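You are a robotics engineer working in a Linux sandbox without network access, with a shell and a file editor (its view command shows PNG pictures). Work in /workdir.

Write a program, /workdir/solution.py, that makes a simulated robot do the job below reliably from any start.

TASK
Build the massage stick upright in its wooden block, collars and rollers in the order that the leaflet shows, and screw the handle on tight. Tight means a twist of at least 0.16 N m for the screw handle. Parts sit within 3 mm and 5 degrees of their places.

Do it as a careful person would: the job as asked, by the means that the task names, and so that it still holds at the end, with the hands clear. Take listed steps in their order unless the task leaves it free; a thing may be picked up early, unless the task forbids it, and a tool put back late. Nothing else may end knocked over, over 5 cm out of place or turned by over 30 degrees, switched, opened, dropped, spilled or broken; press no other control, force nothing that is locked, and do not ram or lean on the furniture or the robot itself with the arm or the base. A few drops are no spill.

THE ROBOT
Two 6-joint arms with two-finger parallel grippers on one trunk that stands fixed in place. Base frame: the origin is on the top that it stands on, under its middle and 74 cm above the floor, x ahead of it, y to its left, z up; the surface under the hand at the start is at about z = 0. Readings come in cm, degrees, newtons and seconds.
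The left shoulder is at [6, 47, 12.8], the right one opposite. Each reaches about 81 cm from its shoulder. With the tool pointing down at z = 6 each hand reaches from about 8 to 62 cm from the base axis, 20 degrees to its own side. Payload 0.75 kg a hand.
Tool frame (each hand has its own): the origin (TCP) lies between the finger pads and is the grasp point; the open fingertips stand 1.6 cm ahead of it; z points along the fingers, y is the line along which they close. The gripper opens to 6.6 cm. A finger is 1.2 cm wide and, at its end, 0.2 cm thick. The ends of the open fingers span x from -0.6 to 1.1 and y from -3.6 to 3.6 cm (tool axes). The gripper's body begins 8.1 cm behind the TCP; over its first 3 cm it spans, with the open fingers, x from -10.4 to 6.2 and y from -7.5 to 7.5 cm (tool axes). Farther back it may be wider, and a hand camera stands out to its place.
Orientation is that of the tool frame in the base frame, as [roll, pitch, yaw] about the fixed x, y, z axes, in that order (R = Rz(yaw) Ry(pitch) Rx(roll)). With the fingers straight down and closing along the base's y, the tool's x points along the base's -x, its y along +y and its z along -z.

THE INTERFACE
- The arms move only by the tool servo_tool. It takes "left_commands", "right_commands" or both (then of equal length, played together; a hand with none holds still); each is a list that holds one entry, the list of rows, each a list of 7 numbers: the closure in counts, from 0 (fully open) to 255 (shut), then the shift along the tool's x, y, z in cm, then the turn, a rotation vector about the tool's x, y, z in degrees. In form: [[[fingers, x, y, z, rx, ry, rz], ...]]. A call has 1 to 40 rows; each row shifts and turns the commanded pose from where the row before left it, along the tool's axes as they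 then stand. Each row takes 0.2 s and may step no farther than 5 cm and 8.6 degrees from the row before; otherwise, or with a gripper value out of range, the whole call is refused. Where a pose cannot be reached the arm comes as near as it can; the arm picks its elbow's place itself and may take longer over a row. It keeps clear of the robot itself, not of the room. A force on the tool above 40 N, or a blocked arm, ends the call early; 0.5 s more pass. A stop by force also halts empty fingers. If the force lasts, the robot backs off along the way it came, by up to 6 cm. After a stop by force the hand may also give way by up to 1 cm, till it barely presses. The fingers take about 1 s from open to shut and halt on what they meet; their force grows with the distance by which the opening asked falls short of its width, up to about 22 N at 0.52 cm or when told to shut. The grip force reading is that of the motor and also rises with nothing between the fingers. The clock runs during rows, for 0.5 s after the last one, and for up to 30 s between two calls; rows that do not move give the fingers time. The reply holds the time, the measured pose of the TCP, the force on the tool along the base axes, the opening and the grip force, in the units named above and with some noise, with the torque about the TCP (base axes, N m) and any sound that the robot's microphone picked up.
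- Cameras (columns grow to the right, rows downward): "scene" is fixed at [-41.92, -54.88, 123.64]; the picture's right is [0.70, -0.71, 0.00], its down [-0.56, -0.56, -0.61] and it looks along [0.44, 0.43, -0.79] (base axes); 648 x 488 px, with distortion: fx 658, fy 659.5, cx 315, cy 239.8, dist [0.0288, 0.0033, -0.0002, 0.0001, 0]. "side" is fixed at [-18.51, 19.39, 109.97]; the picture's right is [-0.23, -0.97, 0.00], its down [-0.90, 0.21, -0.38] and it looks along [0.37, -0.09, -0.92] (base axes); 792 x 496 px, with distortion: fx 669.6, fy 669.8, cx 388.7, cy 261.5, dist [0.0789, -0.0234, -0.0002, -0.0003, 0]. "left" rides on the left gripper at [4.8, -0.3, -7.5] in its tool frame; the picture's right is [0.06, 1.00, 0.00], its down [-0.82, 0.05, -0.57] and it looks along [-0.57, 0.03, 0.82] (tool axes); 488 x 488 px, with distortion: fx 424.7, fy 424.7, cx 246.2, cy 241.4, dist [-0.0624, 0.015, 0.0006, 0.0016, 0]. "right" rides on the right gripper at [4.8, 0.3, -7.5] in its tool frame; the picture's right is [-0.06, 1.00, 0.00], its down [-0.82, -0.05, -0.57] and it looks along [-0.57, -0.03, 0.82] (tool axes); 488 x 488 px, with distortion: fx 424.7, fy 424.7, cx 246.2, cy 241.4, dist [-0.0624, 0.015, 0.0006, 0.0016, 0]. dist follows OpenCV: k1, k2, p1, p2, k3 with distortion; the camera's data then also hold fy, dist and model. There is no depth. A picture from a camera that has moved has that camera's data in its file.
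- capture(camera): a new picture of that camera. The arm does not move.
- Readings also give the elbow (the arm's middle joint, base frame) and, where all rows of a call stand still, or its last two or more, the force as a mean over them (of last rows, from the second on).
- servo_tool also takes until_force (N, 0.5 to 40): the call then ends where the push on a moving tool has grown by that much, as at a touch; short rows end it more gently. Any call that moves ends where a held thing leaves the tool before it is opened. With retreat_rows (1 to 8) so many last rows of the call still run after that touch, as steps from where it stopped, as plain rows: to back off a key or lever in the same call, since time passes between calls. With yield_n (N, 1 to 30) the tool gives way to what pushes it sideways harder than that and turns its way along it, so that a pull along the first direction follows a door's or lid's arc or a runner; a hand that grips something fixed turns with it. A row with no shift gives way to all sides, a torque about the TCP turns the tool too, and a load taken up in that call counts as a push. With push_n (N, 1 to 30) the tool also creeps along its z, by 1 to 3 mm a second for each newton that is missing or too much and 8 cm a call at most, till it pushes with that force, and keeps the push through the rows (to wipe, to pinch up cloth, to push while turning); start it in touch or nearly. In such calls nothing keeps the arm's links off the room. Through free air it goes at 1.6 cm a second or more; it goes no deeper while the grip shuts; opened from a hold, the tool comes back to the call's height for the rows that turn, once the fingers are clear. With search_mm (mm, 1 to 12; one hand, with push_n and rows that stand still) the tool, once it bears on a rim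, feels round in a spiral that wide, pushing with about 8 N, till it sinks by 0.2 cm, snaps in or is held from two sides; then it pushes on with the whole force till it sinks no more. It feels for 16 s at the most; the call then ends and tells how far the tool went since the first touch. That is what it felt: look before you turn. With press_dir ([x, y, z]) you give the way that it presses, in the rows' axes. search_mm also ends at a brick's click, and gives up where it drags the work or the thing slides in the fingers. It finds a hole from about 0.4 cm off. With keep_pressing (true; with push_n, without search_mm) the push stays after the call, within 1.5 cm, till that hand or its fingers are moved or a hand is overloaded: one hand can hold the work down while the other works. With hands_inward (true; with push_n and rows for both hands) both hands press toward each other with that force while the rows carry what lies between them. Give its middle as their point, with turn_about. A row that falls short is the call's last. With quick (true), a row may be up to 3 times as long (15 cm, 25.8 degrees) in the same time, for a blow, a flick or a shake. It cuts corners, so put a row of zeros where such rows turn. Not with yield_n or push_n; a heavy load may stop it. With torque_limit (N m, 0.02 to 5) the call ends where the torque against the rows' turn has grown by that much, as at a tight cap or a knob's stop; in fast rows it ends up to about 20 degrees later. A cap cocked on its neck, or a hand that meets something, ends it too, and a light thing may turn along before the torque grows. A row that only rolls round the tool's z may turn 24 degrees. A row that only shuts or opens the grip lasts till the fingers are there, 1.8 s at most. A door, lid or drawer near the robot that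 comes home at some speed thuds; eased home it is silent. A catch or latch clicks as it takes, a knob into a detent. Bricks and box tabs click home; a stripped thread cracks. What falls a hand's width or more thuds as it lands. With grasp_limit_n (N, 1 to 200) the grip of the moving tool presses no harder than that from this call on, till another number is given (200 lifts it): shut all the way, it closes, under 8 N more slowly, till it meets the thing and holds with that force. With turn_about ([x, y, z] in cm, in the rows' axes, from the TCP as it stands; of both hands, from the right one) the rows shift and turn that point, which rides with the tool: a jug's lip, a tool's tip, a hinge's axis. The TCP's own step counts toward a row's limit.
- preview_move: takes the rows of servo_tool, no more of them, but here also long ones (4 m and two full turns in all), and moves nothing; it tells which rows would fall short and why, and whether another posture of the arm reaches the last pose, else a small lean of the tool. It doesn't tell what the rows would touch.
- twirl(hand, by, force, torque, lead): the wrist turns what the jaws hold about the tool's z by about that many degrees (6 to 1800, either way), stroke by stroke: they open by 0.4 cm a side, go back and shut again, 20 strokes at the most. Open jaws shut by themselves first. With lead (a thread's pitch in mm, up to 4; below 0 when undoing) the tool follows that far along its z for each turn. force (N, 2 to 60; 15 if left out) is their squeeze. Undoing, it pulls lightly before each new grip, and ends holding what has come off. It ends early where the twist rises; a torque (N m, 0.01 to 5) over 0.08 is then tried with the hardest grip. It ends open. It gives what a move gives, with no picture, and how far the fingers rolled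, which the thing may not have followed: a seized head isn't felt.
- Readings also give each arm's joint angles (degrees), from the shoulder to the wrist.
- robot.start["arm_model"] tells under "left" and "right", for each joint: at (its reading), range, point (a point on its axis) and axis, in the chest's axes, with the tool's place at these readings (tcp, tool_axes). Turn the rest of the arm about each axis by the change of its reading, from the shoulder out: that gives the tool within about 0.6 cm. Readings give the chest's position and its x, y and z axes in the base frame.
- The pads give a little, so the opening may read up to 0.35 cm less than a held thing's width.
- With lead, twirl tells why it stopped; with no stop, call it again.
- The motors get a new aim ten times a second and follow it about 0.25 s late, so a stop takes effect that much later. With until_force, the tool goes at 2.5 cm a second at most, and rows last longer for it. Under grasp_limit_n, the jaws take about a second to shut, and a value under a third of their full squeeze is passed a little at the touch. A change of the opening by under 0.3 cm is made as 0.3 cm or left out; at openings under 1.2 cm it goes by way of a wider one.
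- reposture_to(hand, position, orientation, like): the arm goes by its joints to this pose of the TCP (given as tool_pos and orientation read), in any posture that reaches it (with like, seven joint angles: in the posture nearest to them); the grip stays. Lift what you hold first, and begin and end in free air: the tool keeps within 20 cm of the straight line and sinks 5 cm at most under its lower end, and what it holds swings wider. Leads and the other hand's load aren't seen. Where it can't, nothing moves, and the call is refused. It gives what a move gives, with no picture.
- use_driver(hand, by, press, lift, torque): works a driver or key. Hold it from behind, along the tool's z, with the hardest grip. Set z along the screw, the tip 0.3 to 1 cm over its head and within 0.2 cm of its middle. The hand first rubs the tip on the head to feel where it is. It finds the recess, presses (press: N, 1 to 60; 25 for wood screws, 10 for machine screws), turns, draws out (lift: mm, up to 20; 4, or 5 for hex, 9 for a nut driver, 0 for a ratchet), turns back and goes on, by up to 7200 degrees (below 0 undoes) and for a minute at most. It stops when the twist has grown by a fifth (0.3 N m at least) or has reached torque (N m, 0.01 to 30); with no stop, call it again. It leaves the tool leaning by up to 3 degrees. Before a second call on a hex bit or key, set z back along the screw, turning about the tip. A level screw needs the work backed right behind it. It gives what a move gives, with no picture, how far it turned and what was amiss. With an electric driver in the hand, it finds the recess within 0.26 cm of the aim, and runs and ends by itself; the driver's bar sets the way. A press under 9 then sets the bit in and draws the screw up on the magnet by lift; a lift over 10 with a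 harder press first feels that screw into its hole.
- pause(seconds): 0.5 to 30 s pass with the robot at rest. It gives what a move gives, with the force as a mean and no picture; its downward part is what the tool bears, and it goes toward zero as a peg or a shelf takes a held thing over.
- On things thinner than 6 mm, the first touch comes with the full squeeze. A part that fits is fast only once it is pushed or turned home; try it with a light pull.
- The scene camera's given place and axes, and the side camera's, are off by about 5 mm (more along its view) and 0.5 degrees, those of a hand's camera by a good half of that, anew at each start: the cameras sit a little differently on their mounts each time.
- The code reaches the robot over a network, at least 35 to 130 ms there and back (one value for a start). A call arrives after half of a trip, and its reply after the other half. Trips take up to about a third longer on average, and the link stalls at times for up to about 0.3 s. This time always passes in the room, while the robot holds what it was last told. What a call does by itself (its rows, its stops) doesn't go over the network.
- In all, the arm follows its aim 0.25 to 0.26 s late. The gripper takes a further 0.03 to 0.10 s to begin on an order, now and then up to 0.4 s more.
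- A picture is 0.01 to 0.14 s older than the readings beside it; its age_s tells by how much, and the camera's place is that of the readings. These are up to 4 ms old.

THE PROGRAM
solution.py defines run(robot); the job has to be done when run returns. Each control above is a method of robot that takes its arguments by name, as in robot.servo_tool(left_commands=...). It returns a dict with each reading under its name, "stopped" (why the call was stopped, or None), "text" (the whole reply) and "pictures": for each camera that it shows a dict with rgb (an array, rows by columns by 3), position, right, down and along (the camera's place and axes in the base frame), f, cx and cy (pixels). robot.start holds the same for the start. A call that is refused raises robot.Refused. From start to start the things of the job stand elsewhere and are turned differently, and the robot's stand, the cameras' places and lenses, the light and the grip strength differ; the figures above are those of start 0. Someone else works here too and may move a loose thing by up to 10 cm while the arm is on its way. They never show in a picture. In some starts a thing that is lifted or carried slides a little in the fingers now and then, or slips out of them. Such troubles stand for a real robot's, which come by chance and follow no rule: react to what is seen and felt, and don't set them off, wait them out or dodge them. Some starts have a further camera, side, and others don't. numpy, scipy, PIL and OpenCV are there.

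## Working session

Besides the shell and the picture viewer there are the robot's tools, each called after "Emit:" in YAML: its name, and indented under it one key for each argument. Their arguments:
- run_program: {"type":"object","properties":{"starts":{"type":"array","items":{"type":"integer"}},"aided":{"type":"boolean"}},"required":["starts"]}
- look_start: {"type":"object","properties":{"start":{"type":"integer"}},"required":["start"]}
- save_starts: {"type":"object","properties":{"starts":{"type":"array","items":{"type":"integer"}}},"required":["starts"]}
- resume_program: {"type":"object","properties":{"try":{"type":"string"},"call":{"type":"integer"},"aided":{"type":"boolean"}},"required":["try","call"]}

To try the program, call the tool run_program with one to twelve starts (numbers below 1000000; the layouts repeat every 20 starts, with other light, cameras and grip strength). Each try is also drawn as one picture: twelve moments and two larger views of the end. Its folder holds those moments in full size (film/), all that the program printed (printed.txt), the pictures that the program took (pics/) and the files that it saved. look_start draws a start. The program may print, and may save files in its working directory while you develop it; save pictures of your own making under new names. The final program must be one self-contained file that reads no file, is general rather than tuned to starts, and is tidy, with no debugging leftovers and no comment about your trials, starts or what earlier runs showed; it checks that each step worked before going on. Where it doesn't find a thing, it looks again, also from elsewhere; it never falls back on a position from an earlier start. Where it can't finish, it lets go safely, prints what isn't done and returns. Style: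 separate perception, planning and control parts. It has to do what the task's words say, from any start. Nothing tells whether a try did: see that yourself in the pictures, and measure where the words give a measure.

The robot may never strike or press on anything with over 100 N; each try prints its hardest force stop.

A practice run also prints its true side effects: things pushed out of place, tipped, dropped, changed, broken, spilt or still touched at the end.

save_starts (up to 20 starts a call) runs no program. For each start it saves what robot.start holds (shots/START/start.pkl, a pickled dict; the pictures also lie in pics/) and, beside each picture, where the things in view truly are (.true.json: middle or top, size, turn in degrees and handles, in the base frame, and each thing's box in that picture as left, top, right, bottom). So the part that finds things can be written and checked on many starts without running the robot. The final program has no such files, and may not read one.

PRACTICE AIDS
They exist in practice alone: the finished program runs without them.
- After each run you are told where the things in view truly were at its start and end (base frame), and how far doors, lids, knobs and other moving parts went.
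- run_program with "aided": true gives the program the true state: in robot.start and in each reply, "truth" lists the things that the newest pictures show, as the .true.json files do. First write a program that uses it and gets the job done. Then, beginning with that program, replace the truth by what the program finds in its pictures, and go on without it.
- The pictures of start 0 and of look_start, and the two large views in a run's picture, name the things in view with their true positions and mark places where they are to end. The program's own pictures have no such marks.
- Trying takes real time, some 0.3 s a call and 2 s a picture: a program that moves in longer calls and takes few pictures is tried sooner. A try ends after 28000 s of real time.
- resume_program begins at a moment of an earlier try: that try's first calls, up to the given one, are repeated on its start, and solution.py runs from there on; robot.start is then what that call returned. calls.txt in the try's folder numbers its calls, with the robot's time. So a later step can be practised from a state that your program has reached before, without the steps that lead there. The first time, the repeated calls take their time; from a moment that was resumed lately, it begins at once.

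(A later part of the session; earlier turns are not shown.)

```bash
cd /workdir && cat src/b_perception.py src/z_dev.py
```

```text
# ======================================================================================
# Perception
# ======================================================================================

SHAPES = {kind: [lathe(piece) for piece in pieces] for kind, pieces in PROFILES.items()}
OPEN = 6.6
# The finger on the tool's +y side, from its inner face; first the two corners of its tip.
FINGER = np.array([(0.96, 0, 1.35), (0, 0, 1.4), (-0.85, 0, -6.3), (2.6, 1.7, -5), (-2.3, 2.4, -5)])


def fingers(width):
    return [(FINGER + [0, width / 2, 0]) * [1, side, 1] for side in (-1, 1)]


def wood_colour(pictures):
    """The table's colour as one camera shows it."""
    rgb = np.vstack([picture["rgb"][::4, ::4].reshape(-1, 3) for picture in pictures]) + 4.0
    red, blue = np.log(rgb[:, 0] / rgb[:, 1]), np.log(rgb[:, 2] / rgb[:, 1])
    wood = (red > 0.18) & (red < 0.55) & (blue < -0.26) & (blue > -0.8) & (rgb[:, 1] > 40)
    if wood.mean() < 0.03:
        raise Setback("the camera does not show the table")
    return np.median(rgb[wood], 0)


def sample(image, pixels):
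    """The image between its pixels; zero outside it."""
    flat = np.asarray(pixels, np.float32).reshape(1, -1, 2)
    image = np.asarray(image, np.float32)
    runs = [cv2.remap(image, flat[:, k:k + 30000], None, cv2.INTER_LINEAR)[0] for k in range(0, flat.shape[1], 30000)]
    return np.concatenate(runs).reshape(np.shape(pixels)[:-1] + image.shape[2:])


def blobs(mask, least):
    """The pixels of each connected patch of the mask."""
    mask = cv2.morphologyEx(mask.astype(np.uint8), cv2.MORPH_OPEN, np.ones((3, 3)))
    count, labels, stats, _ = cv2.connectedComponentsWithStats(mask)
    return [np.argwhere(labels == k)[:, ::-1] for k in range(1, count) if stats[k, 4] >= least]


class View:
    """A picture with its camera's pose. Its colours are judged against the table's wood."""

    def __init__(self, picture, frame, wood):
        self.frame = frame
        self.focal = np.array([picture["f"], picture.get("fy", picture["f"])])
        self.middle = np.array([picture["cx"], picture["cy"]])
        self.dist = np.array(picture.get("dist", np.zeros(5)), float)
        self.tint = (cv2.GaussianBlur(picture["rgb"].astype(np.float32), (0, 0), 0.8) + 4) / np.float32(wood)
        r, self.grey, b = cv2.split(self.tint)
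        red, blue = np.log(r / self.grey), np.log(b / self.grey)
        self.cool = (self.grey + b - 2 * r) / (1 + self.grey)
        teal = -1.4 * red - blue > 0.35
        plain = np.where(teal, 0, 1.6 * blue - 1.2 * red)
        self.masks = {"orange": 1.6 * red - 1.8 * blue > 0.5, "teal": teal,
                      "pale": (plain > 0.45) & (self.grey > 0.55), "dark": (plain > 0.25) & (self.grey < 0.75)}
        self.masks["wood"] = ~np.any(list(self.masks.values()), 0)
        self.clear = np.ones(r.shape, np.uint8)
        self.rgb = picture["rgb"]  #D
        self.dbg = []  #D

    @property
    def position(self):
        return self.frame[:3, 3]

    def contrast(self, colour):
        """An image in which things of that colour stand out brightly from wood."""
        if colour == "dark":
            return np.minimum(self.cool, 0.15) - np.minimum(self.grey, 1.0)
        return {"orange": -self.cool, "white": 0.3 * self.grey}.get(colour, self.cool)

    def project(self, points):
        local = (np.asarray(points, float) - self.position) @ self.frame[:3, :3]
        depth = np.maximum(local[..., 2], 0.1)
        x, y = local[..., 0] / depth, local[..., 1] / depth
        k1, k2, p1, p2, k3 = self.dist
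        r = np.minimum(x * x + y * y, 2.0)
        gain = 1 + r * (k1 + r * (k2 + r * k3)) + np.clip(2 * p1 * y + 2 * p2 * x, -0.1, 0.1)
        return np.stack([x * gain + p2 * r, y * gain + p1 * r], -1) * self.focal + self.middle

    def rays(self, pixels):
        flat = (np.asarray(pixels, float) - self.middle) / self.focal
        ideal = cv2.undistortPoints(flat.reshape(-1, 1, 2), np.eye(3), self.dist).reshape(flat.shape)
        return unit(np.concatenate([ideal, np.ones_like(ideal[..., :1])], -1)) @ self.frame[:3, :3].T

    def on_level(self, rays, height):
        return self.position + rays * (height - self.position[2]) / np.minimum(rays[..., 2:], -1e-3)

    def scale(self, point):
        """Pixels per cm at a point."""
        return self.focal[0] / max((point - self.position) @ self.frame[:3, 2], 3.0)

    def hide(self, points, margin=5):
        """Marks what lies behind a convex thing as not seen."""
        points = points[(points - self.position) @ self.frame[:3, 2] > -2.0]
        if len(points):
            hull = cv2.convexHull(np.int32(self.project(points)))
            cv2.fillConvexPoly(self.clear, hull, 0)
            cv2.polylines(self.clear, [hull], True, 0, 2 * margin)

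    def without(self, things):
        view = copy(self)
        view.clear = self.clear.copy()
        for points in things:
            view.hide(points, 1)
        return view


def share(views, colour, points):
    """For each point, the share of the views seeing it in which it has that colour."""
    hits, seen = 0.0, 0.3
    for view in views:
        both = sample(np.dstack([view.masks[colour] & view.clear, view.clear]), view.project(points))
        hits, seen = hits + both[..., 0], seen + both[..., 1]
    return hits / seen


def outline(view, part, count=90):
    """Points of the part that lie on its silhouette, and the outward normals there in the picture."""
    pieces = [carry(pose(part.centre, basis(part.axis)), piece) for piece in SHAPES[part.kind]]
    hulls = [piece[cv2.convexHull(np.float32(view.project(piece)), returnPoints=False)[:, 0]] for piece in pieces]
    polygons, points, normals = [view.project(hull) @ [1, 1j] for hull in hulls], [], []
    for hull in hulls:
        loop = np.vstack([hull, hull[:1]])
        length = np.r_[0, np.cumsum(norm(np.cross(np.diff(loop, axis=0), unit(hull - view.position))))]
        before, here, after = (np.column_stack([np.interp((np.arange(count) + lead) / count * length[-1], length, c)
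                                                for c in loop.T]) for lead in (0.1, 0.5, 0.9))
        keep, pixels = np.ones(count, bool), view.project(here) @ [1, 1j]
        for other, corners in zip(hulls, polygons):
            if other is not hull:
                keep &= np.imag((pixels[:, None] - corners) * np.conj(np.roll(corners, -1) - corners)).min(1) < 0
        points.append(here[keep])
        normals.append((unit(view.project(after) - view.project(before))[:, ::-1] * [1, -1])[keep])
    return np.vstack(points), np.vstack(normals)


def find_edges(layers, starts, normals, reach):
    """Along each normal, the steepest fall of the first layer that has the second on its inner side."""
    steps = np.arange(-reach - 3, reach + 2.01, 0.5)
    value, inside, clear = np.moveaxis(sample(layers, starts[:, None] + normals[:, None] * steps[:, None]), 2, 0)
    fall = value[:, 2:-6] - value[:, 8:]
    merit = fall * (inside[:, :-8] > 0.4) * (clear[:, 8:] > 0.9) * (1 - 0.3 * (steps[5:-3] / reach) ** 2)
    lines, best = np.arange(len(starts)), np.argmax(merit[:, 1:-1], 1) + 1
    before, at, after = (fall[lines, best + k] for k in (-1, 0, 1))
    shift = np.clip(0.5 * (after - before) / np.maximum(2 * at - before - after, 1e-6), -1, 1)
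    return starts + normals * (steps[5:-3][best] + 0.5 * shift)[:, None], merit[lines, best] > 0.06


def fit_part(view, part, turns=(), reach=0.7, colour=None, needed=0.35):
    """Moves a part, and turns it about the given axes, till its silhouette lies on the picture's edges.

    The quality of the result is the share of its visible outline on which edges were found; at
    least the needed share of the outline counts as visible.
    """
    own = COLOUR[part.kind]
    layers = np.float32(np.dstack([view.contrast(colour or own), view.masks[own] & view.clear, view.clear]))
    turns = np.reshape(turns, (-1, 3))
    for span in (reach, 0.6 * reach, 0.25, 0.15):
        points, normals = outline(view, part)
        pixels, scale = view.project(points), view.scale(part.centre)
        visible = sample(view.clear, pixels + 2 * normals) > 0.9
        edges, found = find_edges(layers, pixels, normals, max(2, round(span * scale)))
        found &= visible
        if found.sum() < 18:
            return Part(part.kind, part.centre, part.axis, 0.0)
        points, normals, edges, centre = points[found], normals[found], edges[found], part.centre
        slack = 0.4 + scale * {"knobbly": 0.08, "handle": 0.03, "foot": 0.03}.get(part.kind, 0.012)

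        def motion(x):
            return shifted(pivoted(np.eye(4), rotation(x[3:] @ turns), centre), x[:3])

        def misfit(x):
            return np.sum((view.project(carry(motion(x), points)) - edges) * normals, 1) / slack

        x = least_squares(lambda x: np.r_[misfit(x), 0.3 * x[:3], 0.1 * x[3:]], np.zeros(3 + len(turns)),
                          loss="soft_l1" if span == reach else "cauchy", ftol=1e-4).x
        part = part.moved(motion(x))
    part.quality = np.sum(np.abs(misfit(x)) < 2) / max(visible.sum(), needed * len(visible))
    view.dbg.append((edges, view.project(outline(view, part)[0])))  #D
    return part


def has_bore(view, part):
    face = part.centre + HALF[part.kind] * UP
    ring = sample(view.grey, view.project(face + lathe([(0, 1.05)], 12)))
    return sample(view.grey, view.project(face + lathe([(-0.15, 0.2)], 6))).min() < 0.8 * np.median(ring)


def guesses(kind, spots):
    """How parts of that kind may lie in a patch of their colour: for each part, the ways to try."""
    spread, ways = np.linalg.eigh(np.cov(spots.T))
    width, length = 4 * np.sqrt(np.abs(spread[1:])) / RADIUS[kind]
    centre, across, along = spots.mean(0), ways[:, 1], ways[:, 2]
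    if kind == "handle":
        shifts, axes = (0,) if 1.4 < width < 4.7 and 4.6 < length < 11 else (), (along, -along)
    else:
        shifts, axes = () if width < 0.6 or length > 6 else (0,) if length < 3.4 else (-1, 1), (UP, across, along)
    return [[Part(kind, centre + shift * RADIUS[kind] * along, axis) for axis in axes] for shift in shifts]


def find_parts(view, kinds=RINGS + ("handle",), tolerance=0.08):
    """The parts on the table. Their distance, judged by their size, may be off by that share."""
    def best_fit(ways):
        fits = []
        for guess in ways:
            part = fit_part(view, guess, () if guess.upright else UP, needed=0.9)
            height = abs(part.centre[2] - part.rest) - (PLATE_TOP if part.centre[2] > part.rest else 0)
            plausible = has_bore(view, part) if part.upright else part.quality > (0.7 if part.kind == "handle" else 0.85)
            if plausible and part.quality > 0.6 and height < tolerance * view.position[2]:
                if part.upright:
                    return [part]
                fits.append(part)
        return sorted(fits, key=lambda fit: fit.quality)[-1:]

    found = []
    for kind in kinds:
        for pixels in blobs(view.masks[COLOUR[kind]] & view.clear, 150):
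            spots = view.on_level(view.rays(pixels[::1 + len(pixels) // 1500]), min(HALF[kind], RADIUS[kind]))
            found += [part for ways in guesses(kind, spots) for part in best_fit(ways)]
    return found


def find_foot(views, spots, stack_top):
    """Among spots on the table, the one where a slim dark post stands in every view."""
    def merit(spots):
        post = share(views, "dark", spots[:, None] + grid([0], [0], heights)).min(1)
        return post - share(views, "dark", spots[:, None] + lathe([(6.5, 4.5)], 6)).mean(1)

    stacked = stack_top > STACK_FOOT
    heights = (4.8, 6.2) if stacked else (5.5, 7.2, 9.0)
    merits = merit(spots)
    if merits.max() < 0.35:
        return None
    rough = Part("foot", spots[np.argmax(merits)] + (STACK_FOOT - HALF["foot"]) * UP, UP)
    cover = [rough.centre * FLAT + lathe([(STACK_FOOT, 2.3), (stack_top, 2.3)], 12)] if stacked else []
    fits = [(view, fit_part(view.without(cover), rough, reach=1.2)) for view in views]
    places = [view.on_level(unit(fit.centre - view.position), rough.centre[2]) for view, fit in fits if fit.quality > 0.5]
    log('foot', merits.max(), rough.centre, [round(f.quality, 2) for _, f in fits])  #D
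    return Part("foot", np.median(places, 0), UP) if places else None


def find_plate(views, foot):
    """The pose of the block's square plate, from the edges that surround the foot."""
    side = grid([PLATE_HALF - 0.4, PLATE_HALF + 0.7], np.arange(-5, 5.1), [PLATE_TOP]).reshape(2, -1, 3)

    def contrast(angle):
        rim = np.stack([side @ about(2, angle + 90 * k).T for k in range(4)], 1) + foot.centre * FLAT
        total = 0.0
        for view in views:
            pixels = view.project(rim)
            inner, outer = sample(view.grey / view.tint[..., 0], pixels)
            total += np.sum(np.where(np.abs(inner - outer) < 0.2, inner - outer, 0) * sample(view.clear, pixels).min(0))
        return total

    return pose(foot.centre * FLAT, about(2, max(np.arange(0, 90, 3.0), key=contrast)))


def page_points(places, spots):
    """Spots (across, up) of the leaflet's page for each place (x, y of its lower edge, facing)."""
    across, up = np.transpose(spots)
    lean = np.radians(PAGE_LEAN)
    local = np.column_stack([-np.where(up > 0, up * np.sin(lean), up), across, np.maximum(up, 0) * np.cos(lean)])
    return local @ np.swapaxes(about(2, places[..., 2]), -1, -2) + (places * FLAT)[..., None, :]


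def disc_merit(views, places, gap=0.6):
    dark = share(views, "dark", page_points(places, DISC + max(0.85 * DISC_RADIUS - gap, 0.5) * circle(10)))
    pale = share(views, "pale", page_points(places, DISC + (DISC_RADIUS + min(gap, 1.2)) * circle(10)))
    return np.mean(dark * pale, -1)


def find_leaflet(views, places):
    """The place at which the page's pale edge borders on wood and its dark disc on pale paper."""
    def merit(places, gap):
        edge = PAGE_WIDTH / 2
        inner, outer = (np.vstack([grid(np.linspace(-18, 18, 8), [way * gap]),
                                   grid([way * gap - edge, edge - way * gap], [2, 5, 8, 11])]) for way in (1, -1))
        pale = share(views, "pale", page_points(places, np.vstack([inner, grid([-10, 0, 10], [12, 22])])))
        rim = pale[:, :16] * share(views, "wood", page_points(places, outer))
        return (rim.mean(1) + 0.5 * disc_merit(views, places, gap)) * pale[:, 16:].mean(1)

    middles = share(views, "pale", page_points(places, [(-12, 4), (8, 4), (-9, 14), (0, 14), (9, 14)])).mean(1)
    places = places[np.argsort(-middles)[:4000]]
    for gap, step in ((3.0, 1.0), (1.5, 0.4), (0.6, 0.15), (0.3, 0.0)):
        merits = merit(places, gap)
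        best = places[np.argmax(merits)]
        places = best + grid(*[np.arange(-4, 5)] * 3) * step * [1, 1, 2]
    log('leaflet', best, merits.max(), disc_merit(views, best))  #D
    return best if merits.max() > 0.15 else None


def read_panel(view, place, middle):
    """The roller that the panel round that spot of the page adds, or None where the view does not show it."""
    window = view.project(page_points(place, middle + grid(*[np.linspace(-2.4, 2.4, 25)] * 2))).reshape(25, 25, 2)
    paper = sample(view.masks["pale"] & view.clear, window)
    if sample(view.clear, window).min() < 0.5 or paper[:, [0, -1]].mean() < 0.9:
        return None
    patch = sample(view.tint, window)
    patch = cv2.blur(patch / np.percentile(patch, 75, axis=(0, 1)), (7, 7)).reshape(-1, 3)
    red, green, _ = patch[np.argmin(patch.sum(1))]
    log('panel', middle, red, green)  #D
    if not 0.12 < green < 0.58:
        return None
    return "knobbly" if red > 1.28 * green else "ribbed" if red < 0.83 * green else "smooth"


def read_roller(views, place, middle):
    """The roller that a panel adds, if that reading leads by two views."""
    votes = [read_panel(view, place, middle) for view in views]
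    second, first = sorted(RINGS, key=votes.count)[-2:]
    return first if votes.count(first) >= votes.count(second) + 2 else None


def find_stud(view, guess):
    """The rod's tip, which shows from straight above as concentric edges."""
    offsets = 0.025 * grid(*[np.arange(-96, 97)] * 2, [0]).reshape(193, 193, 3)
    pixels = view.project(guess + offsets)
    across, along = np.gradient(sample(np.log(view.tint), pixels), 0.025, axis=(0, 1))
    slope = np.sum((across + 1j * along) ** 2, -1) * sample(view.clear, pixels)
    slope /= np.abs(slope) + 4.0
    spokes = offsets[72:-72, 72:-72] @ [1, 1j, 0]
    rims = sum(np.exp(-((np.abs(spokes) - radius) / 0.045) ** 2) for radius in (0.3, 0.4, 0.49))
    kernel = rims / rims.sum() * np.exp(2j * np.angle(spokes))
    merit = sum(cv2.filter2D(part(slope).copy(), -1, part(kernel).copy()) for part in (np.real, np.imag))
    merit *= norm(offsets) < 1.8
    stud = guess + offsets.reshape(-1, 3)[np.argmax(merit)]
    log('    stud', stud, stud - guess, merit.max())  #D
    view.dbg.append((view.project(stud[None]), view.project(stud + lathe([(0, 0.7)], 24))))  #D
    return stud if merit.max() > 0.25 else None


def handle_gap(view, top):
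    """The height of the handle's mouth over the collar whose upper face is at top; None without a handle."""
    heights = np.arange(-2.2, 3.0, 0.025)
    fronts = about(2, np.array([-32, -27, -22, -17, 17, 22, 27, 32])) @ unit((view.position - top) * FLAT)

    def edge(image, radius, low, high):
        profile = sample(image, view.project(top + radius * fronts[:, None] + heights[:, None] * UP)).mean(0)
        rise = (profile[8:] - profile[:-8]) * (heights[4:-4] > low) * (heights[4:-4] < high)
        view.dbg.append((view.project(top + radius * fronts + heights[4 + np.argmax(rise)] * UP), np.zeros((0, 2))))  #D
        return heights[4 + np.argmax(rise)]

    if share([view], "dark", top + grid([0], [0], np.arange(3, 9))).mean() < 0.5:
        return None
    collar = edge(np.log(view.tint[..., 2]), RADIUS["collar"], -2.0, 0.0) + 2 * HALF["collar"]
    return edge(-np.log(np.clip(view.grey, 0.3, 1.2)), FLANGE, collar - 0.3, collar + 2.2) - collar


def lies_on_stack(view, place):
    """Whether a view from the side shows the ring at that place of the rod."""
    fit = fit_part(view, place, reach=0.9, colour="white" if place.kind == "collar" else None)
    sight = fit.centre - view.position
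    centre = view.position + sight * norm((place.centre - view.position) * FLAT) / norm(sight * FLAT)
    face = share([view], COLOUR[place.kind], centre + lathe([(HALF[place.kind], RADIUS[place.kind] - 0.45)], 16))
    log('    on stack', fit.quality, centre - place.centre, face.mean() * 1.3)  #D
    return abs(centre[2] - place.centre[2]) < 0.7 and face.mean() > 0.5


def find_fingertips(views):
    """The pixels of the two open fingers' foremost corners, from what is dark in all of the views."""
    dark = np.percentile([view.grey - view.cool for view in views], 75, axis=0) < 0.65
    height, width = dark.shape
    tips = []
    for side in (1, -1):
        patches = [p for p in blobs(dark, height * width // 50) if side * (p[:, 0].mean() - width / 2) < 0]
        if not patches:
            raise Setback("the camera does not show its fingers")
        pixels = max(patches, key=len)
        tips.append(pixels[np.argmax(pixels @ [0.7 * side, -1])])
    return np.array(tips)


class Calibration:
    """Where an arm's tool and camera truly are, given what its motors read."""

    # Expected sizes of: joint offsets, joint sag under load, the camera's shift and turn on its mount.
    SPREAD = np.array([1.5, 1.5, 1.5, 4, 3, 3, 1e-3, 0.1, 0.2, 1, 1, 1e-3, 0.3, 0.3, 0.3, 0.4, 0.4, 0.4])

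    def __init__(self, chain, mount):
        self.chain, self.nominal = chain, mount
        self.errors = np.zeros(len(self.SPREAD))
        self.tip_rays = None
        self.sightings = []

    @property
    def mount(self):
        return pose(self.errors[12:15]) @ self.nominal @ pose(np.zeros(3), rotation(self.errors[15:]))

    def true(self, read):
        return read + self.errors[:6] - self.errors[6:12] * self.chain.load(read)

    def read(self, true):
        return 2 * true - self.true(true)

    def camera(self, read):
        return self.chain.tool(self.true(read)) @ self.mount

    def note(self, read, view, parts):
        self.sightings += [(read, carry(np.linalg.inv(view.frame), part.centre), RINGS.index(part.kind))
                           for part in parts if part.kind in RINGS and part.upright and part.quality > 0.75]

    def set_tips(self, rays):
        """Places the camera on its mount by the directions in which it sees the fingertips."""
        def misfit(errors):
            self.errors = errors
            return self.own_misfit()

        self.tip_rays = rays
        self.errors = least_squares(misfit, 0 * self.errors).x

    def own_misfit(self):
        tips = carry(np.linalg.inv(self.mount), [finger[0] for finger in fingers(OPEN)])
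        return np.r_[self.errors / self.SPREAD, np.ravel(unit(tips) - self.tip_rays) / 0.004]


def calibrate(calibrations, radii):
    """Adjusts the arms till each ring lies on the table, and at one place, in all its sightings.

    Sightings closer together than a radius count as one ring; the radii are tried in turn.
    """
    reads = [np.array([sighting[0] for sighting in c.sightings]).reshape(-1, 6) for c in calibrations]
    if sum(map(len, reads)) < 6:
        raise Setback("too few of the parts are in sight")
    local, kinds = (np.array([sighting[k] for c in calibrations for sighting in c.sightings]) for k in (1, 2))
    rest, noise = np.array([HALF[kind] for kind in RINGS])[kinds], 0.04 + 0.0015 * norm(local)

    def landed(x):
        for c, errors in zip(calibrations, np.split(x[len(RINGS):], len(calibrations))):
            c.errors = errors * c.SPREAD
        cameras = np.concatenate([c.camera(read) for c, read in zip(calibrations, reads)])
        sights = np.einsum("nij,nj->ni", cameras[:, :3, :3], local)
        stretch = (rest - cameras[:, 2, 3]) / sights[:, 2]
        return cameras[:, :2, 3] + sights[:, :2] * stretch[:, None], stretch - 1 - 0.015 * x[kinds]

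    def misfit(x):
        spots, stretch = landed(x)
        seen = np.r_[np.ravel((spots - mean @ spots) / noise[:, None]), stretch / 0.012]
        tamed = np.sign(seen) * 2 * np.sqrt(np.log1p(seen ** 2 / 4))
        return np.concatenate([tamed, x[:len(RINGS)]] + [c.own_misfit() for c in calibrations])

    x = np.concatenate([np.zeros(len(RINGS))] + [c.errors / c.SPREAD for c in calibrations])
    for radius in radii:
        spots = landed(x)[0]
        mean = ((norm(spots[:, None] - spots) <= radius) & (kinds[:, None] == kinds)) / noise ** 2
        mean /= mean.sum(1, keepdims=True)
        x = least_squares(misfit, x, ftol=1e-4).x
    landed(x)
    spots, stretch = landed(x)  #D
    log('calib', len(kinds), 'size', 0.015 * x[:4] * 100, 'xy med/90', np.percentile(norm(spots - mean @ spots), [50, 90]), 'range%', 100 * np.median(np.abs(stretch)))  #D
    for c in calibrations: log('   ', c.errors)  #D


import pickle as _pickle, time as _time, os as _os
np.set_printoptions(suppress=True, linewidth=200, precision=2, legacy='1.25')
_S = {'n': 0, 'truth': {}, 'views': [], 'robot': None, 'out': '.'}
def log(*a):
    s = ' '.join([f"[{_S['n']}]"] + [f"{x.kind}{x.centre}{x.axis}q{x.quality:.2f}" if isinstance(x, Part) else f'{x:.2f}' if isinstance(x, (float, np.floating)) else str(x) for x in a])
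    if _S.get('file'): _S['file'].write(s + '\n'); _S['file'].flush()
    if not _S.get('file') or (str(a[0]).strip()[:3].isupper() and a[0] != 'ON' and 'thud' not in s): print(s[:200], flush=True)
def truth_of(name):
    return [(t.get('centre'), t.get('yaw'), t.get('tilt')) for t in _S['truth'] if name in t['name']]
def truth_error(part):
    ts = truth_of(part.kind)
    if not ts: return ''
    t = min(ts, key=lambda t: norm(part.centre - t[0])); return f"err{part.centre - t[0]} tilt {t[2]}"
def check_scene(scene):
    for p in scene.parts: log('  part', p)
    log('  foot', scene.foot, heading(scene.plate[:3, 0]))
def _flush():
    for n, v in _S['views']:
        im = v.rgb[:, :, ::-1].copy(); im[v.clear == 0] //= 2; im[v.clear == 0, 0] += 30
        for e, m in v.dbg:
            for pts, c in ((m, (0, 255, 0)), (e, (0, 0, 255))):
                for p in np.round(pts).astype(int):
                    if 0 <= p[0] < im.shape[1] and 0 <= p[1] < im.shape[0]: im[p[1], p[0]] = c
        if v.dbg or not _os.path.exists(f"{_S['out']}/v{n}.png"): cv2.imwrite(f"{_S['out']}/v{n}.png", im)
    _S['views'] = []
def seen_view(v):
    if len(_S['views']) > 20: _flush()
    _S['views'].append((_S['ids'].get(id(v.rgb), 0), v))
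class _Rec:
    def __init__(s, robot):
        s.r = robot; s.start = robot.start; s.Refused = robot.Refused; s.f = open('rec.pkl', 'wb') if _S['out'] == '.' else None; _S['ids'] = {}
        if s.f: _pickle.dump(s.start, s.f); _S['file'] = open('log.txt', 'w')
    def __getattr__(s, name):
        def call(**kw):
            o = getattr(s.r, name)(**kw); _S['n'] += 1
            if s.f: _pickle.dump((name, kw, o), s.f); s.f.flush()
            if o.get('truth'): _S['truth'] = o['truth']
            for p in (o.get('pictures') or {}).values(): _S['ids'][id(p['rgb'])] = _S['n']
            t = o.get('text', '')
            if o.get('stopped'): log('STOPPED', o['stopped'])
            for line in t.split('\n'):
                if 'heard' in line or 'short by' in line or 'as near as' in line: log('TEXT', line[:230])
            return o
        return call
_run = run
def run(robot):
    t = _time.time(); c = _time.process_time()
    try: _run(_Rec(robot))
    finally: _flush(); log('END real', _time.time() - t, 'cpu', _time.process_time() - c)
```

```bash
cd /workdir && ls runs | tail -30; ls runs/017_start29 | head -20; grep -v 'settle\|creep\|panel\| part ' runs/017_start29/log.txt | cut -c1-220 | sed -n '/ON knobbly/,$p' | tail -150 | head -170 | tail -120
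```

```text
011_start6
012_start3
013_start3
014_start3
015_start3
015_start8
016_start20
016_start21
016_start22
016_start24
016_start25
016_start27
016_start28
016_start29
016_start30
016_start31
016_start33
016_start36
017_start20
017_start21
017_start22
017_start24
017_start25
017_start27
017_start29
017_start30
017_start31
017_start33
017_start36
017_start37
calls.txt
film
film.png
log.txt
pics
printed.txt
rec.pkl
solution.py
v101.png
v11.png
v117.png
v119.png
v121.png
v13.png
v130.png
v135.png
v151.png
v153.png
v156.png
v16.png
[378]     travel left [ 7. 26. 36.] [ -59.  -19.   86.  -31.  107. -106.] miss [ 0.03 -0.27 -0.19]
[380]     travel left [10. 18. 36.] [-76.   6.  59. -10. 119. -67.] miss [ 0.16 -0.16  0.11]
[382]     travel left [24.29 36.44 35.66] [-30. -22.  85.   0. 100.  -0.] miss [-0.01  0.19 -0.04]
[383]     travel right [ 24. -32.  36.] [  67.  -22.   90.  -32.   96. -120.] miss [ 0.1  -0.04 -0.04]
[385]     travel right [ 16. -26.  36.] [104.  -6.  91. -59. 119. -79.] miss [ 0.05  0.03 -0.07]
[387]     travel right [ 16. -14.  36.] [105.  -1.  89. -65.  92. -92.] miss [-0.1   0.43  0.54]
[389]     travel right [ 12. -10.  36.] [  88.    4.   65.  -14.   90. -149.] miss [ 0.03 -0.21 -0.04]
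[392]     travel right [20. -2. 36.] [ 63.   7.  72.  27.  58. 144.] miss [ 0.03 -0.05 -0.38]
[394]     travel right [ 24. -12.  36.] [ 53.  21.  43.  21. 112. 108.] miss [ 0.07 -0.06  0.27]
[396]     travel right [ 7. -6. 36.] [ 79.   5.  68.  19.  78. 147.] miss [-0.17 -0.27  0.57]
[398]     travel right [  7. -26.  36.] [ 59. -19.  86.  31. 107. 106.] miss [ 0.23 -0.02 -0.15]
[400]     travel right [ 10. -18.  36.] [ 76.   6.  59.  10. 119.  67.] miss [0.17 0.35 0.24]
[401] leaflet [ 37.    28.95 171.7 ] 0.77 0.88
[401] foot 0.70 [ 19.8 -29.    7.4] [0.0, 0.0, 0.0, 0.0, 0.0, 0.0, 0.0, 0.0, 0.0, 0.0, 0.0, 0.44, 0.0, 0.0, 0.34, 0.0, 0.54, 0.42]
[401]   foot foot[ 19.46 -29.12   7.4 ][0. 0. 1.]q1.00 45.00
[401] SETBACK the collar is not on the rod
[401]   fetch right collar[32.82  4.88  0.5 ][0. 0. 1.]q0.94 5.06
[402]     travel right [27.33  1.71  8.71] [  75.   34.   82.  -37.   44. -112.] miss [ 0.13 -0.37 -0.48]
[403]     pick collar[32.8   4.97  0.54][0. 0. 1.]q0.96 [0.   0.11 0.  ]
[406]     pick collar[32.93  4.99  0.39][0. 0. 1.]q0.99 [ 0.08 -0.01  0.  ]
[412]     grip 2.88
[414]     travel right [ 21.88 -26.64  34.35] [  74.  -36.  110.  -33.   61. -140.] miss [ 0.47  0.66 -0.83]
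[416]     load collar[ 0.22 -0.    1.47][ 0.59  0.   -0.81]q0.98 was [0.19 0.   1.35] err[-0.44  0.36 -0.01] tilt 19
[416]     stud [ 20.09 -29.47  28.  ] [ 0.62 -0.35  0.  ] 0.20
[417]     travel right [ 24.28 -36.44  35.66] [ 30. -22.  85.  -0. 100.   0.] miss [-0.09 -0.06  0.36]
[418]     travel left [32. 32. 36.] [-34. -18.  87.   7.  76. 169.] miss [ 0.06 -0.2  -0.4 ]
[420]     travel left [24. 26. 36.] [-87. -21. 102.  59.  85. 103.] miss [-0.03  0.25  0.42]
[422]     travel left [24. 14. 36.] [-80. -15. 101.  52.  50. 119.] miss [-0.02 -0.45  0.2 ]
[425]     travel left [20. 10. 36.] [ -67.    6.   62.   -5.   87. -170.] miss [ 0.01  0.23 -0.19]
[427]     travel left [28.  2. 36.] [ -47.   28.   45.  -46.   87. -116.] miss [-0.31 -0.11  0.12]
[429] TEXT left hand out of reach, approached as far as the arm can: row 7 (row 7: joint 5 at its end (1 is at the shoulder); short by 0.6 cm and 2.0 degrees)
[429]     travel left [32. 12. 36.] [-45.  47.   0. -28. 137. -87.] miss [0.82 2.86 1.03]
[430] TEXT left hand out of reach, approached as far as the arm can: row 1 (row 1: joint 5 at its end (1 is at the shoulder); short by 0.8 cm and 3.0 degrees)
[430]     travel left [32. 12. 36.] [-45.  47.   0. -28. 137. -87.] miss [0.81 1.69 1.75]
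[432]     travel left [15.  6. 36.] [ -62.   18.   51.  -34.   99. -113.] miss [ 0.28 -1.06 -0.02]
[434]     travel left [15. 26. 36.] [-45.  -3.  74. -30. 123. -71.] miss [ 0.34  0.04 -0.29]
[436]     travel left [18. 18. 36.] [-65.  14.  50.  -5. 125. -29.] miss [ 0.29 -0.41  0.04]
[438]     travel left [24.29 36.44 35.66] [-30. -22.  85.   0. 100.  -0.] miss [-0.14  0.29 -0.01]
[439]     travel right [ 32. -32.  38.] [  34.  -16.   82.   -7.   80. -170.] miss [0.16 0.11 0.16]
[441]     travel right [ 24. -26.  38.] [  87.  -20.   98.  -58.   87. -106.] miss [-0.05 -0.39 -0.22]
[443]     travel right [ 24. -14.  38.] [  80.  -14.   97.  -50.   53. -123.] miss [ 0.07  0.51 -0.14]
[446]     travel right [ 20. -10.  38.] [ 67.   8.  56.   5.  91. 170.] miss [-0.01 -0.2   0.25]
[448]     travel right [28. -2. 38.] [ 47.  30.  37.  46.  91. 119.] miss [-0.18  0.06  0.18]
[450] TEXT right hand out of reach, approached as far as the arm can: row 7 (row 7: joint 5 at its end (1 is at the shoulder); short by 0.8 cm and 3.0 degrees)
[450]     travel right [ 32. -12.  38.] [ 45.  46.   0.  28. 138.  88.] miss [ 1.47 -1.8   2.64]
[451] TEXT right hand out of reach, approached as far as the arm can: row 1 (row 1: joint 5 at its end (1 is at the shoulder); short by 0.8 cm and 2.0 degrees)
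[451]     travel right [ 32. -12.  38.] [ 45.  46.   0.  28. 138.  88.] miss [ 1.65 -0.87  2.55]
[451] SETBACK the right arm did not get where it was sent
[452]     travel right [ 19.42 -25.65  34.35] [ 24. -33. 109.  47.  74. 120.] miss [ 0.38  0.75 -0.65]
[454]     load collar[ 0.21 -0.01  1.46][ 0.59  0.   -0.81]q0.98 was [ 0.22 -0.    1.47] err[-0.37  0.18  0.09] tilt 20
[454]     stud [ 19.49 -29.04  28.  ] [0.02 0.07 0.  ] 0.18
[455]     travel right [ 24.28 -36.44  35.66] [ 30. -22.  85.  -0. 100.   0.] miss [-0.1  -0.11  0.51]
[456]     travel left [26. 32. 36.] [-58. -22.  90.  27.  89. 132.] miss [-0.1  -0.09  0.02]
[458]     travel left [18. 26. 36.] [-102.  -10.   94.   60.  112.   84.] miss [ 0.15 -0.09 -0.14]
[460]     travel left [18. 14. 36.] [-101.   -5.   93.   64.   82.   96.] miss [ 0.13 -0.18  0.38]
[462]     travel left [14. 10. 36.] [-83.   4.  65.   9.  88. 159.] miss [-0.14  0.06  0.06]
[465]     travel left [22.  2. 36.] [ -58.   11.   67.  -35.   65. -134.] miss [-0.    0.04 -0.4 ]
[467]     travel left [26. 12. 36.] [ -50.   26.   35.  -23.  117. -101.] miss [0.05 0.11 0.26]
[469]     travel left [ 9.  6. 36.] [ -74.    7.   65.  -24.   83. -137.] miss [-0.23  0.16  0.53]
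[471]     travel left [ 9. 26. 36.] [-54. -15.  84. -32. 112. -96.] miss [ 0.07 -0.2  -0.18]
[473]     travel left [12. 18. 36.] [-73.   8.  57.  -9. 121. -57.] miss [ 0.25 -0.27  0.18]
[475]     travel left [24.29 36.44 35.66] [-30. -22.  85.   0. 100.  -0.] miss [-0.1   0.37 -0.03]
[476]     travel right [ 26. -32.  38.] [  58.  -20.   85.  -27.   93. -133.] miss [0.19 0.07 0.03]
[478]     travel right [ 18. -26.  38.] [102.  -9.  90. -61. 114. -88.] miss [-0.04 -0.14 -0.35]
[480]     travel right [ 18. -14.  38.] [ 101.   -5.   89.  -64.   84. -100.] miss [0.14 0.21 0.18]
[482]     travel right [ 14. -10.  38.] [  83.    5.   59.   -9.   92. -160.] miss [-0.19 -0.03  0.24]
[485]     travel right [22. -2. 38.] [ 58.  12.  62.  34.  68. 136.] miss [ 0.06 -0.09 -0.28]
[487]     travel right [ 26. -12.  38.] [ 50.  30.  24.  24. 123. 104.] miss [ 0.   -0.11  0.1 ]
[489]     travel right [ 9. -6. 38.] [ 74.   8.  59.  24.  86. 138.] miss [-0.25 -0.25  0.66]
[491]     travel right [  9. -26.  38.] [ 54. -14.  79.  33. 115.  98.] miss [ 0.12  0.2  -0.09]
[493]     travel right [ 12. -18.  38.] [ 73.  10.  50.  10. 125.  58.] miss [0.27 0.2  0.2 ]
[494] leaflet [ 36.9   28.85 172.  ] 0.81 0.92
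[494] foot 0.65 [ 20.6 -28.2   7.4] [0.0, 0.0, 0.0, 0.0, 0.35, 0.0, 0.0, 0.0, 0.0, 0.0, 0.0, 0.0, 0.0, 0.0, 0.0, 0.54, 0.0, 0.36]
[494]   foot foot[ 20.81 -28.84   7.4 ][0. 0. 1.]q1.00 36.00
[494] SETBACK the rod's tip is not in sight
[495]     travel right [ 21.5  -25.45  34.35] [ 31. -34. 109.  36.  63. 136.] miss [-0.09 -0.08 -0.15]
[496]     load collar[ 0.23 -0.01  1.51][ 0.59  0.   -0.81]q1.00 was [ 0.21 -0.01  1.46] err[-0.32  0.21 -0.03] tilt 19
[496]     stud [ 20.98 -29.07  28.  ] [ 0.18 -0.23  0.  ] 0.21
[497]     travel right [ 24.28 -36.44  35.66] [ 30. -22.  85.  -0. 100.   0.] miss [0.16 0.08 0.29]
[498]     travel left [29. 32. 36.] [-46. -21.  89.  18.  81. 150.] miss [ 0.13 -0.2  -0.18]
[500]     travel left [21. 26. 36.] [-96. -16.  99.  61. 100.  93.] miss [0.07 0.05 0.12]
[502]     travel left [21. 14. 36.] [-92. -11.  98.  61.  67. 105.] miss [ 0.01 -0.22  0.65]
[504] TEXT left hand out of reach, approached as far as the arm can: row 10 (row 10: joint 6 at its end (1 is at the shoulder); short by 0.3 cm and 2.0 degrees)
[504]     travel left [17. 10. 36.] [-75.   4.  65.   2.  86. 175.] miss [-0.21 -0.1  -0.01]
[507]     travel left [25.  2. 36.] [ -52.   18.   58.  -42.   75. -122.] miss [ 0.12 -0.03  0.05]
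[509]     travel left [29. 12. 36.] [-47.  37.  17. -25. 127. -93.] miss [-0.32  0.63 -0.1 ]
[511]     travel left [12.  6. 36.] [ -68.   12.   59.  -30.   90. -124.] miss [-0.01 -0.49  0.68]
[513]     travel left [12. 26. 36.] [-49.  -9.  79. -32. 117. -83.] miss [ 0.13 -0.09 -0.26]
[515]     travel left [15. 18. 36.] [-69.  11.  54.  -8. 123. -43.] miss [ 0.37 -0.33 -0.03]
[517]     travel left [24.29 36.44 35.66] [-30. -22.  85.   0. 100.  -0.] miss [-0.17  0.3  -0.09]
[518]     travel right [ 29. -32.  38.] [  46.  -19.   84.  -18.   85. -151.] miss [0.14 0.09 0.02]
[520]     travel right [ 21. -26.  38.] [ 96. -15.  94. -61. 102. -96.] miss [ 0.04 -0.13 -0.31]
[522]     travel right [ 21. -14.  38.] [  92.  -10.   94.  -60.   69. -109.] miss [-0.09  0.25  0.26]
[524]     travel right [ 17. -10.  38.] [  75.    6.   59.   -2.   91. -175.] miss [-0.15 -0.09  0.41]
[527]     travel right [25. -2. 38.] [ 52.  20.  52.  41.  79. 125.] miss [-0.03 -0.01  0.04]
[529] TEXT right hand out of reach, approached as far as the arm can: row 8 (row 8: joint 5 at its end (1 is at the shoulder); short by 1.7 cm and 5.0 degrees)
[529]     travel right [ 29. -12.  38.] [ 47.  44.   0.  29. 136. 100.] miss [ 0.5  -1.89  0.95]
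[531]     travel right [12. -6. 38.] [ 68.  14.  53.  30.  94. 126.] miss [ 0.13  0.11 -0.1 ]
[533]     travel right [ 12. -26.  38.] [ 49.  -8.  74.  33. 121.  85.] miss [ 0.11  0.13 -0.12]
[535]     travel right [ 15. -18.  38.] [ 69.  13.  46.   8. 128.  44.] miss [0.18 0.3  0.15]
[536] leaflet [ 36.85  28.8  172.  ] 0.91 0.92
[536] foot 0.62 [ 26.2 -28.2   7.4] [0.0, 0.0, 0.0, 0.0, 0.0, 0.0, 0.0, 0.0, 0.0, 0.0, 0.0, 0.0, 0.0, 0.0, 0.0, 0.0, 0.45, 0.34]
[536] SETBACK the block is not in sight
[537] STOPPED stopped in row 20 (right hand): the force on the tool passed its limit at 62 N (the readings are from after the stop); the commanded pose is now the measured one
[537] SETBACK the right arm was stopped: stopped in row 20 (right hand): the force on the tool passed its limit at 62 N (the readings are from after the stop); the commanded pose is now the measured one
[538]     travel right [22.06  0.53  7.59] [ 84.  54.  50. -33.  92. -63.] miss [-3.53  0.69 -2.95]
[539] STOPPED stopped in row 2 (right hand): the force on the tool passed its limit at 52 N (the readings are from after the stop); the commanded pose is now the measured one
[539] SETBACK the right arm was stopped: stopped in row 2 (right hand): the force on the tool passed its limit at 52 N (the readings are from after the stop); the commanded pose is now the measured one
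[540]     travel right [22.06  0.53  7.59] [ 84.  54.  50. -33.  92. -63.] miss [-3.95  0.76 -2.77]
[541] STOPPED stopped in row 2 (right hand): the force on the tool passed its limit at 50 N (the readings are from after the stop); the commanded pose is now the measured one
[541] SETBACK the right arm was stopped: stopped in row 2 (right hand): the force on the tool passed its limit at 50 N (the readings are from after the stop); the commanded pose is now the measured one
[542]     travel right [22.06  0.53  7.59] [ 84.  54.  50. -33.  92. -63.] miss [-4.06  0.88 -2.69]
[543] STOPPED stopped in row 2 (right hand): the force on the tool passed its limit at 41 N (the readings are from after the stop); the commanded pose is now the measured one
[543] SETBACK the right arm was stopped: stopped in row 2 (right hand): the force on the tool passed its limit at 41 N (the readings are from after the stop); the commanded pose is now the measured one
[544]     travel right [22.06  0.53  7.59] [ 84.  54.  50. -33.  92. -63.] miss [-4.09  0.81 -2.69]
[545] STOPPED stopped in row 2 (right hand): the force on the tool passed its limit at 46 N (the readings are from after the stop); the commanded pose is now the measured one
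[545] SETBACK the right arm was stopped: stopped in row 2 (right hand): the force on the tool passed its limit at 46 N (the readings are from after the stop); the commanded pose is now the measured one
[546]     travel right [22.06  0.53  7.59] [ 84.  54.  50. -33.  92. -63.] miss [-4.1   0.81 -2.67]
[547] STOPPED stopped in row 2 (right hand): the force on the tool passed its limit at 43 N (the readings are from after the stop); the commanded pose is now the measured one
[547] END real 3188.83 cpu 261.50
```

```bash
cd /workdir && grep -n 'ON \|SETBACK\|on stack' runs/017_start29/log.txt | cut -c1-200 | head -40; sed -n '/^\[32[0-9]\]/,/^\[362\]/p' runs/017_start29/log.txt | cut -c1-200 | head -90
```

```text
121:[82]     on stack 0.86 [ 0.01  0.01 -0.08] 1.00
122:[82] ON collar
159:[117]     on stack 0.91 [0.02 0.01 0.03] 0.88
160:[117] ON knobbly
196:[151]     on stack 0.81 [ 0.09 -0.02 -0.1 ] 1.00
197:[151] ON smooth
234:[186]     on stack 0.90 [ 0.15 -0.06 -0.12] 0.89
235:[186] ON ribbed
275:[224]     on stack 0.72 [-0.11 -0.09 -0.13] 0.88
276:[224] ON ribbed
312:[258]     on stack 0.58 [-0.1   0.05 -0.28] 1.00
313:[258] ON smooth
351:[294]     on stack 0.90 [ 0.05 -0.01 -0.01] 0.88
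352:[294] ON knobbly
370:[310]     on stack 0.00 [0. 0. 0.] 0.19
372:[312]     on stack 0.00 [0. 0. 0.] 0.19
374:[314]     on stack 0.00 [0. 0. 0.] 0.20
398:[355] SETBACK the block is not in sight
403:[357]     on stack 0.00 [0. 0. 0.] 0.13
405:[359]     on stack 0.00 [0. 0. 0.] 0.26
407:[361]     on stack 0.00 [ 2.24  1.52 -1.07] 0.00
433:[401] SETBACK the collar is not on the rod
473:[451] SETBACK the right arm did not get where it was sent
502:[494] SETBACK the rod's tip is not in sight
530:[536] SETBACK the block is not in sight
532:[537] SETBACK the right arm was stopped: stopped in row 20 (right hand): the force on the tool passed its limit at 62 N (the readings are from after the stop); the commanded pose is now the measur
535:[539] SETBACK the right arm was stopped: stopped in row 2 (right hand): the force on the tool passed its limit at 52 N (the readings are from after the stop); the commanded pose is now the measure
538:[541] SETBACK the right arm was stopped: stopped in row 2 (right hand): the force on the tool passed its limit at 50 N (the readings are from after the stop); the commanded pose is now the measure
541:[543] SETBACK the right arm was stopped: stopped in row 2 (right hand): the force on the tool passed its limit at 41 N (the readings are from after the stop); the commanded pose is now the measure
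544:[545] SETBACK the right arm was stopped: stopped in row 2 (right hand): the force on the tool passed its limit at 46 N (the readings are from after the stop); the commanded pose is now the measure
[321]     travel left [21. 14. 36.] [-92. -11.  98.  61.  67. 105.] miss [-0.01 -0.16  0.27]
[323] TEXT left hand out of reach, approached as far as the arm can: row 10 (row 10: joint 6 at its end (1 is at the shoulder); short by 0.4 cm and 2.0 degrees)
[323]     travel left [17. 10. 36.] [-75.   4.  65.   2.  86. 175.] miss [-0.16 -0.1   0.38]
[326]     travel left [25.  2. 36.] [ -52.   18.   58.  -42.   75. -122.] miss [-0.07  0.1   0.  ]
[328]     travel left [29. 12. 36.] [-47.  37.  17. -25. 127. -93.] miss [-0.35  0.82 -0.24]
[330]     travel left [12.  6. 36.] [ -68.   12.   59.  -30.   90. -124.] miss [-0.01 -0.72  0.7 ]
[332]     travel left [12. 26. 36.] [-49.  -9.  79. -32. 117. -83.] miss [ 0.28 -0.15 -0.29]
[334]     travel left [15. 18. 36.] [-69.  11.  54.  -8. 123. -43.] miss [ 0.29 -0.28  0.07]
[336]     travel left [24.29 36.44 35.66] [-30. -22.  85.   0. 100.  -0.] miss [-0.    0.21 -0.13]
[337]     travel right [ 29. -32.  36.] [  46.  -21.   89.  -18.   81. -150.] miss [ 0.17  0.12 -0.1 ]
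[339]     travel right [ 21. -26.  36.] [ 96. -16.  99. -61. 100. -93.] miss [0.04 0.   0.14]
[341]     travel right [ 21. -14.  36.] [  92.  -11.   98.  -61.   67. -105.] miss [0.03 0.3  0.66]
[343]     travel right [ 17. -10.  36.] [  75.    4.   65.   -2.   86. -175.] miss [-0.13 -0.14 -0.11]
[346]     travel right [25. -2. 36.] [ 52.  18.  58.  42.  75. 122.] miss [ 0.12 -0.05  0.18]
[348]     travel right [ 29. -12.  36.] [ 47.  37.  17.  25. 127.  93.] miss [-0.06 -0.18 -0.24]
[350]     travel right [12. -6. 36.] [ 68.  12.  59.  30.  90. 124.] miss [-0.33 -0.14  0.74]
[352]     travel right [ 12. -26.  36.] [ 49.  -9.  79.  32. 117.  83.] miss [ 0.02  0.1  -0.15]
[354]     travel right [ 15. -18.  36.] [ 69.  11.  54.   8. 123.  43.] miss [0.42 0.25 0.25]
[355] leaflet [ 36.85  28.8  172.3 ] 0.91 0.92
[355] foot 0.70 [ 23.  -28.2   7.4] [0.0, 0.0, 0.0, 0.0, 0.0, 0.0, 0.0, 0.0, 0.0, 0.0, 0.0, 0.0, 0.0, 0.0, 0.0, 0.0, 0.0, 0.0]
[355] SETBACK the block is not in sight
[355] calib 79 size [1.64 0.86 1.67 0.23] xy med/90 [0.03 0.07] range% 0.61
[355]     [-0.37  0.25 -0.19  1.65  2.05 -2.81  0.    0.   -0.01  0.04 -0.07 -0.    0.09  0.26 -0.34 -0.13 -0.01 -0.32]
[355]     [-0.8   0.88 -0.34  2.8   2.22  1.82  0.    0.02  0.07  0.28  0.34 -0.   -0.09  0.12 -0.   -0.18  0.04  0.12]
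[356]     travel left [ 9.84 24.58 37.73] [-81. -16.  76.   0. 105.   3.] miss [-0.15 -0.15  0.22]
[357]     on stack 0.00 [0. 0. 0.] 0.13
[358]     travel left [14.95 24.75 37.73] [-60. -12.  74. -10. 107.  39.] miss [0.22 0.03 0.01]
[359]     on stack 0.00 [0. 0. 0.] 0.26
[360]     travel left [ 5.09 22.68 37.73] [-100.  -12.   73.   10.  107.  -33.] miss [-0.13  0.1   0.06]
[361]     on stack 0.00 [ 2.24  1.52 -1.07] 0.00
[362]     travel right [ 24.28 -36.44  35.66] [ 30. -22.  85.  -0. 100.   0.] miss [-0.22 -0.13 -0.27]
```

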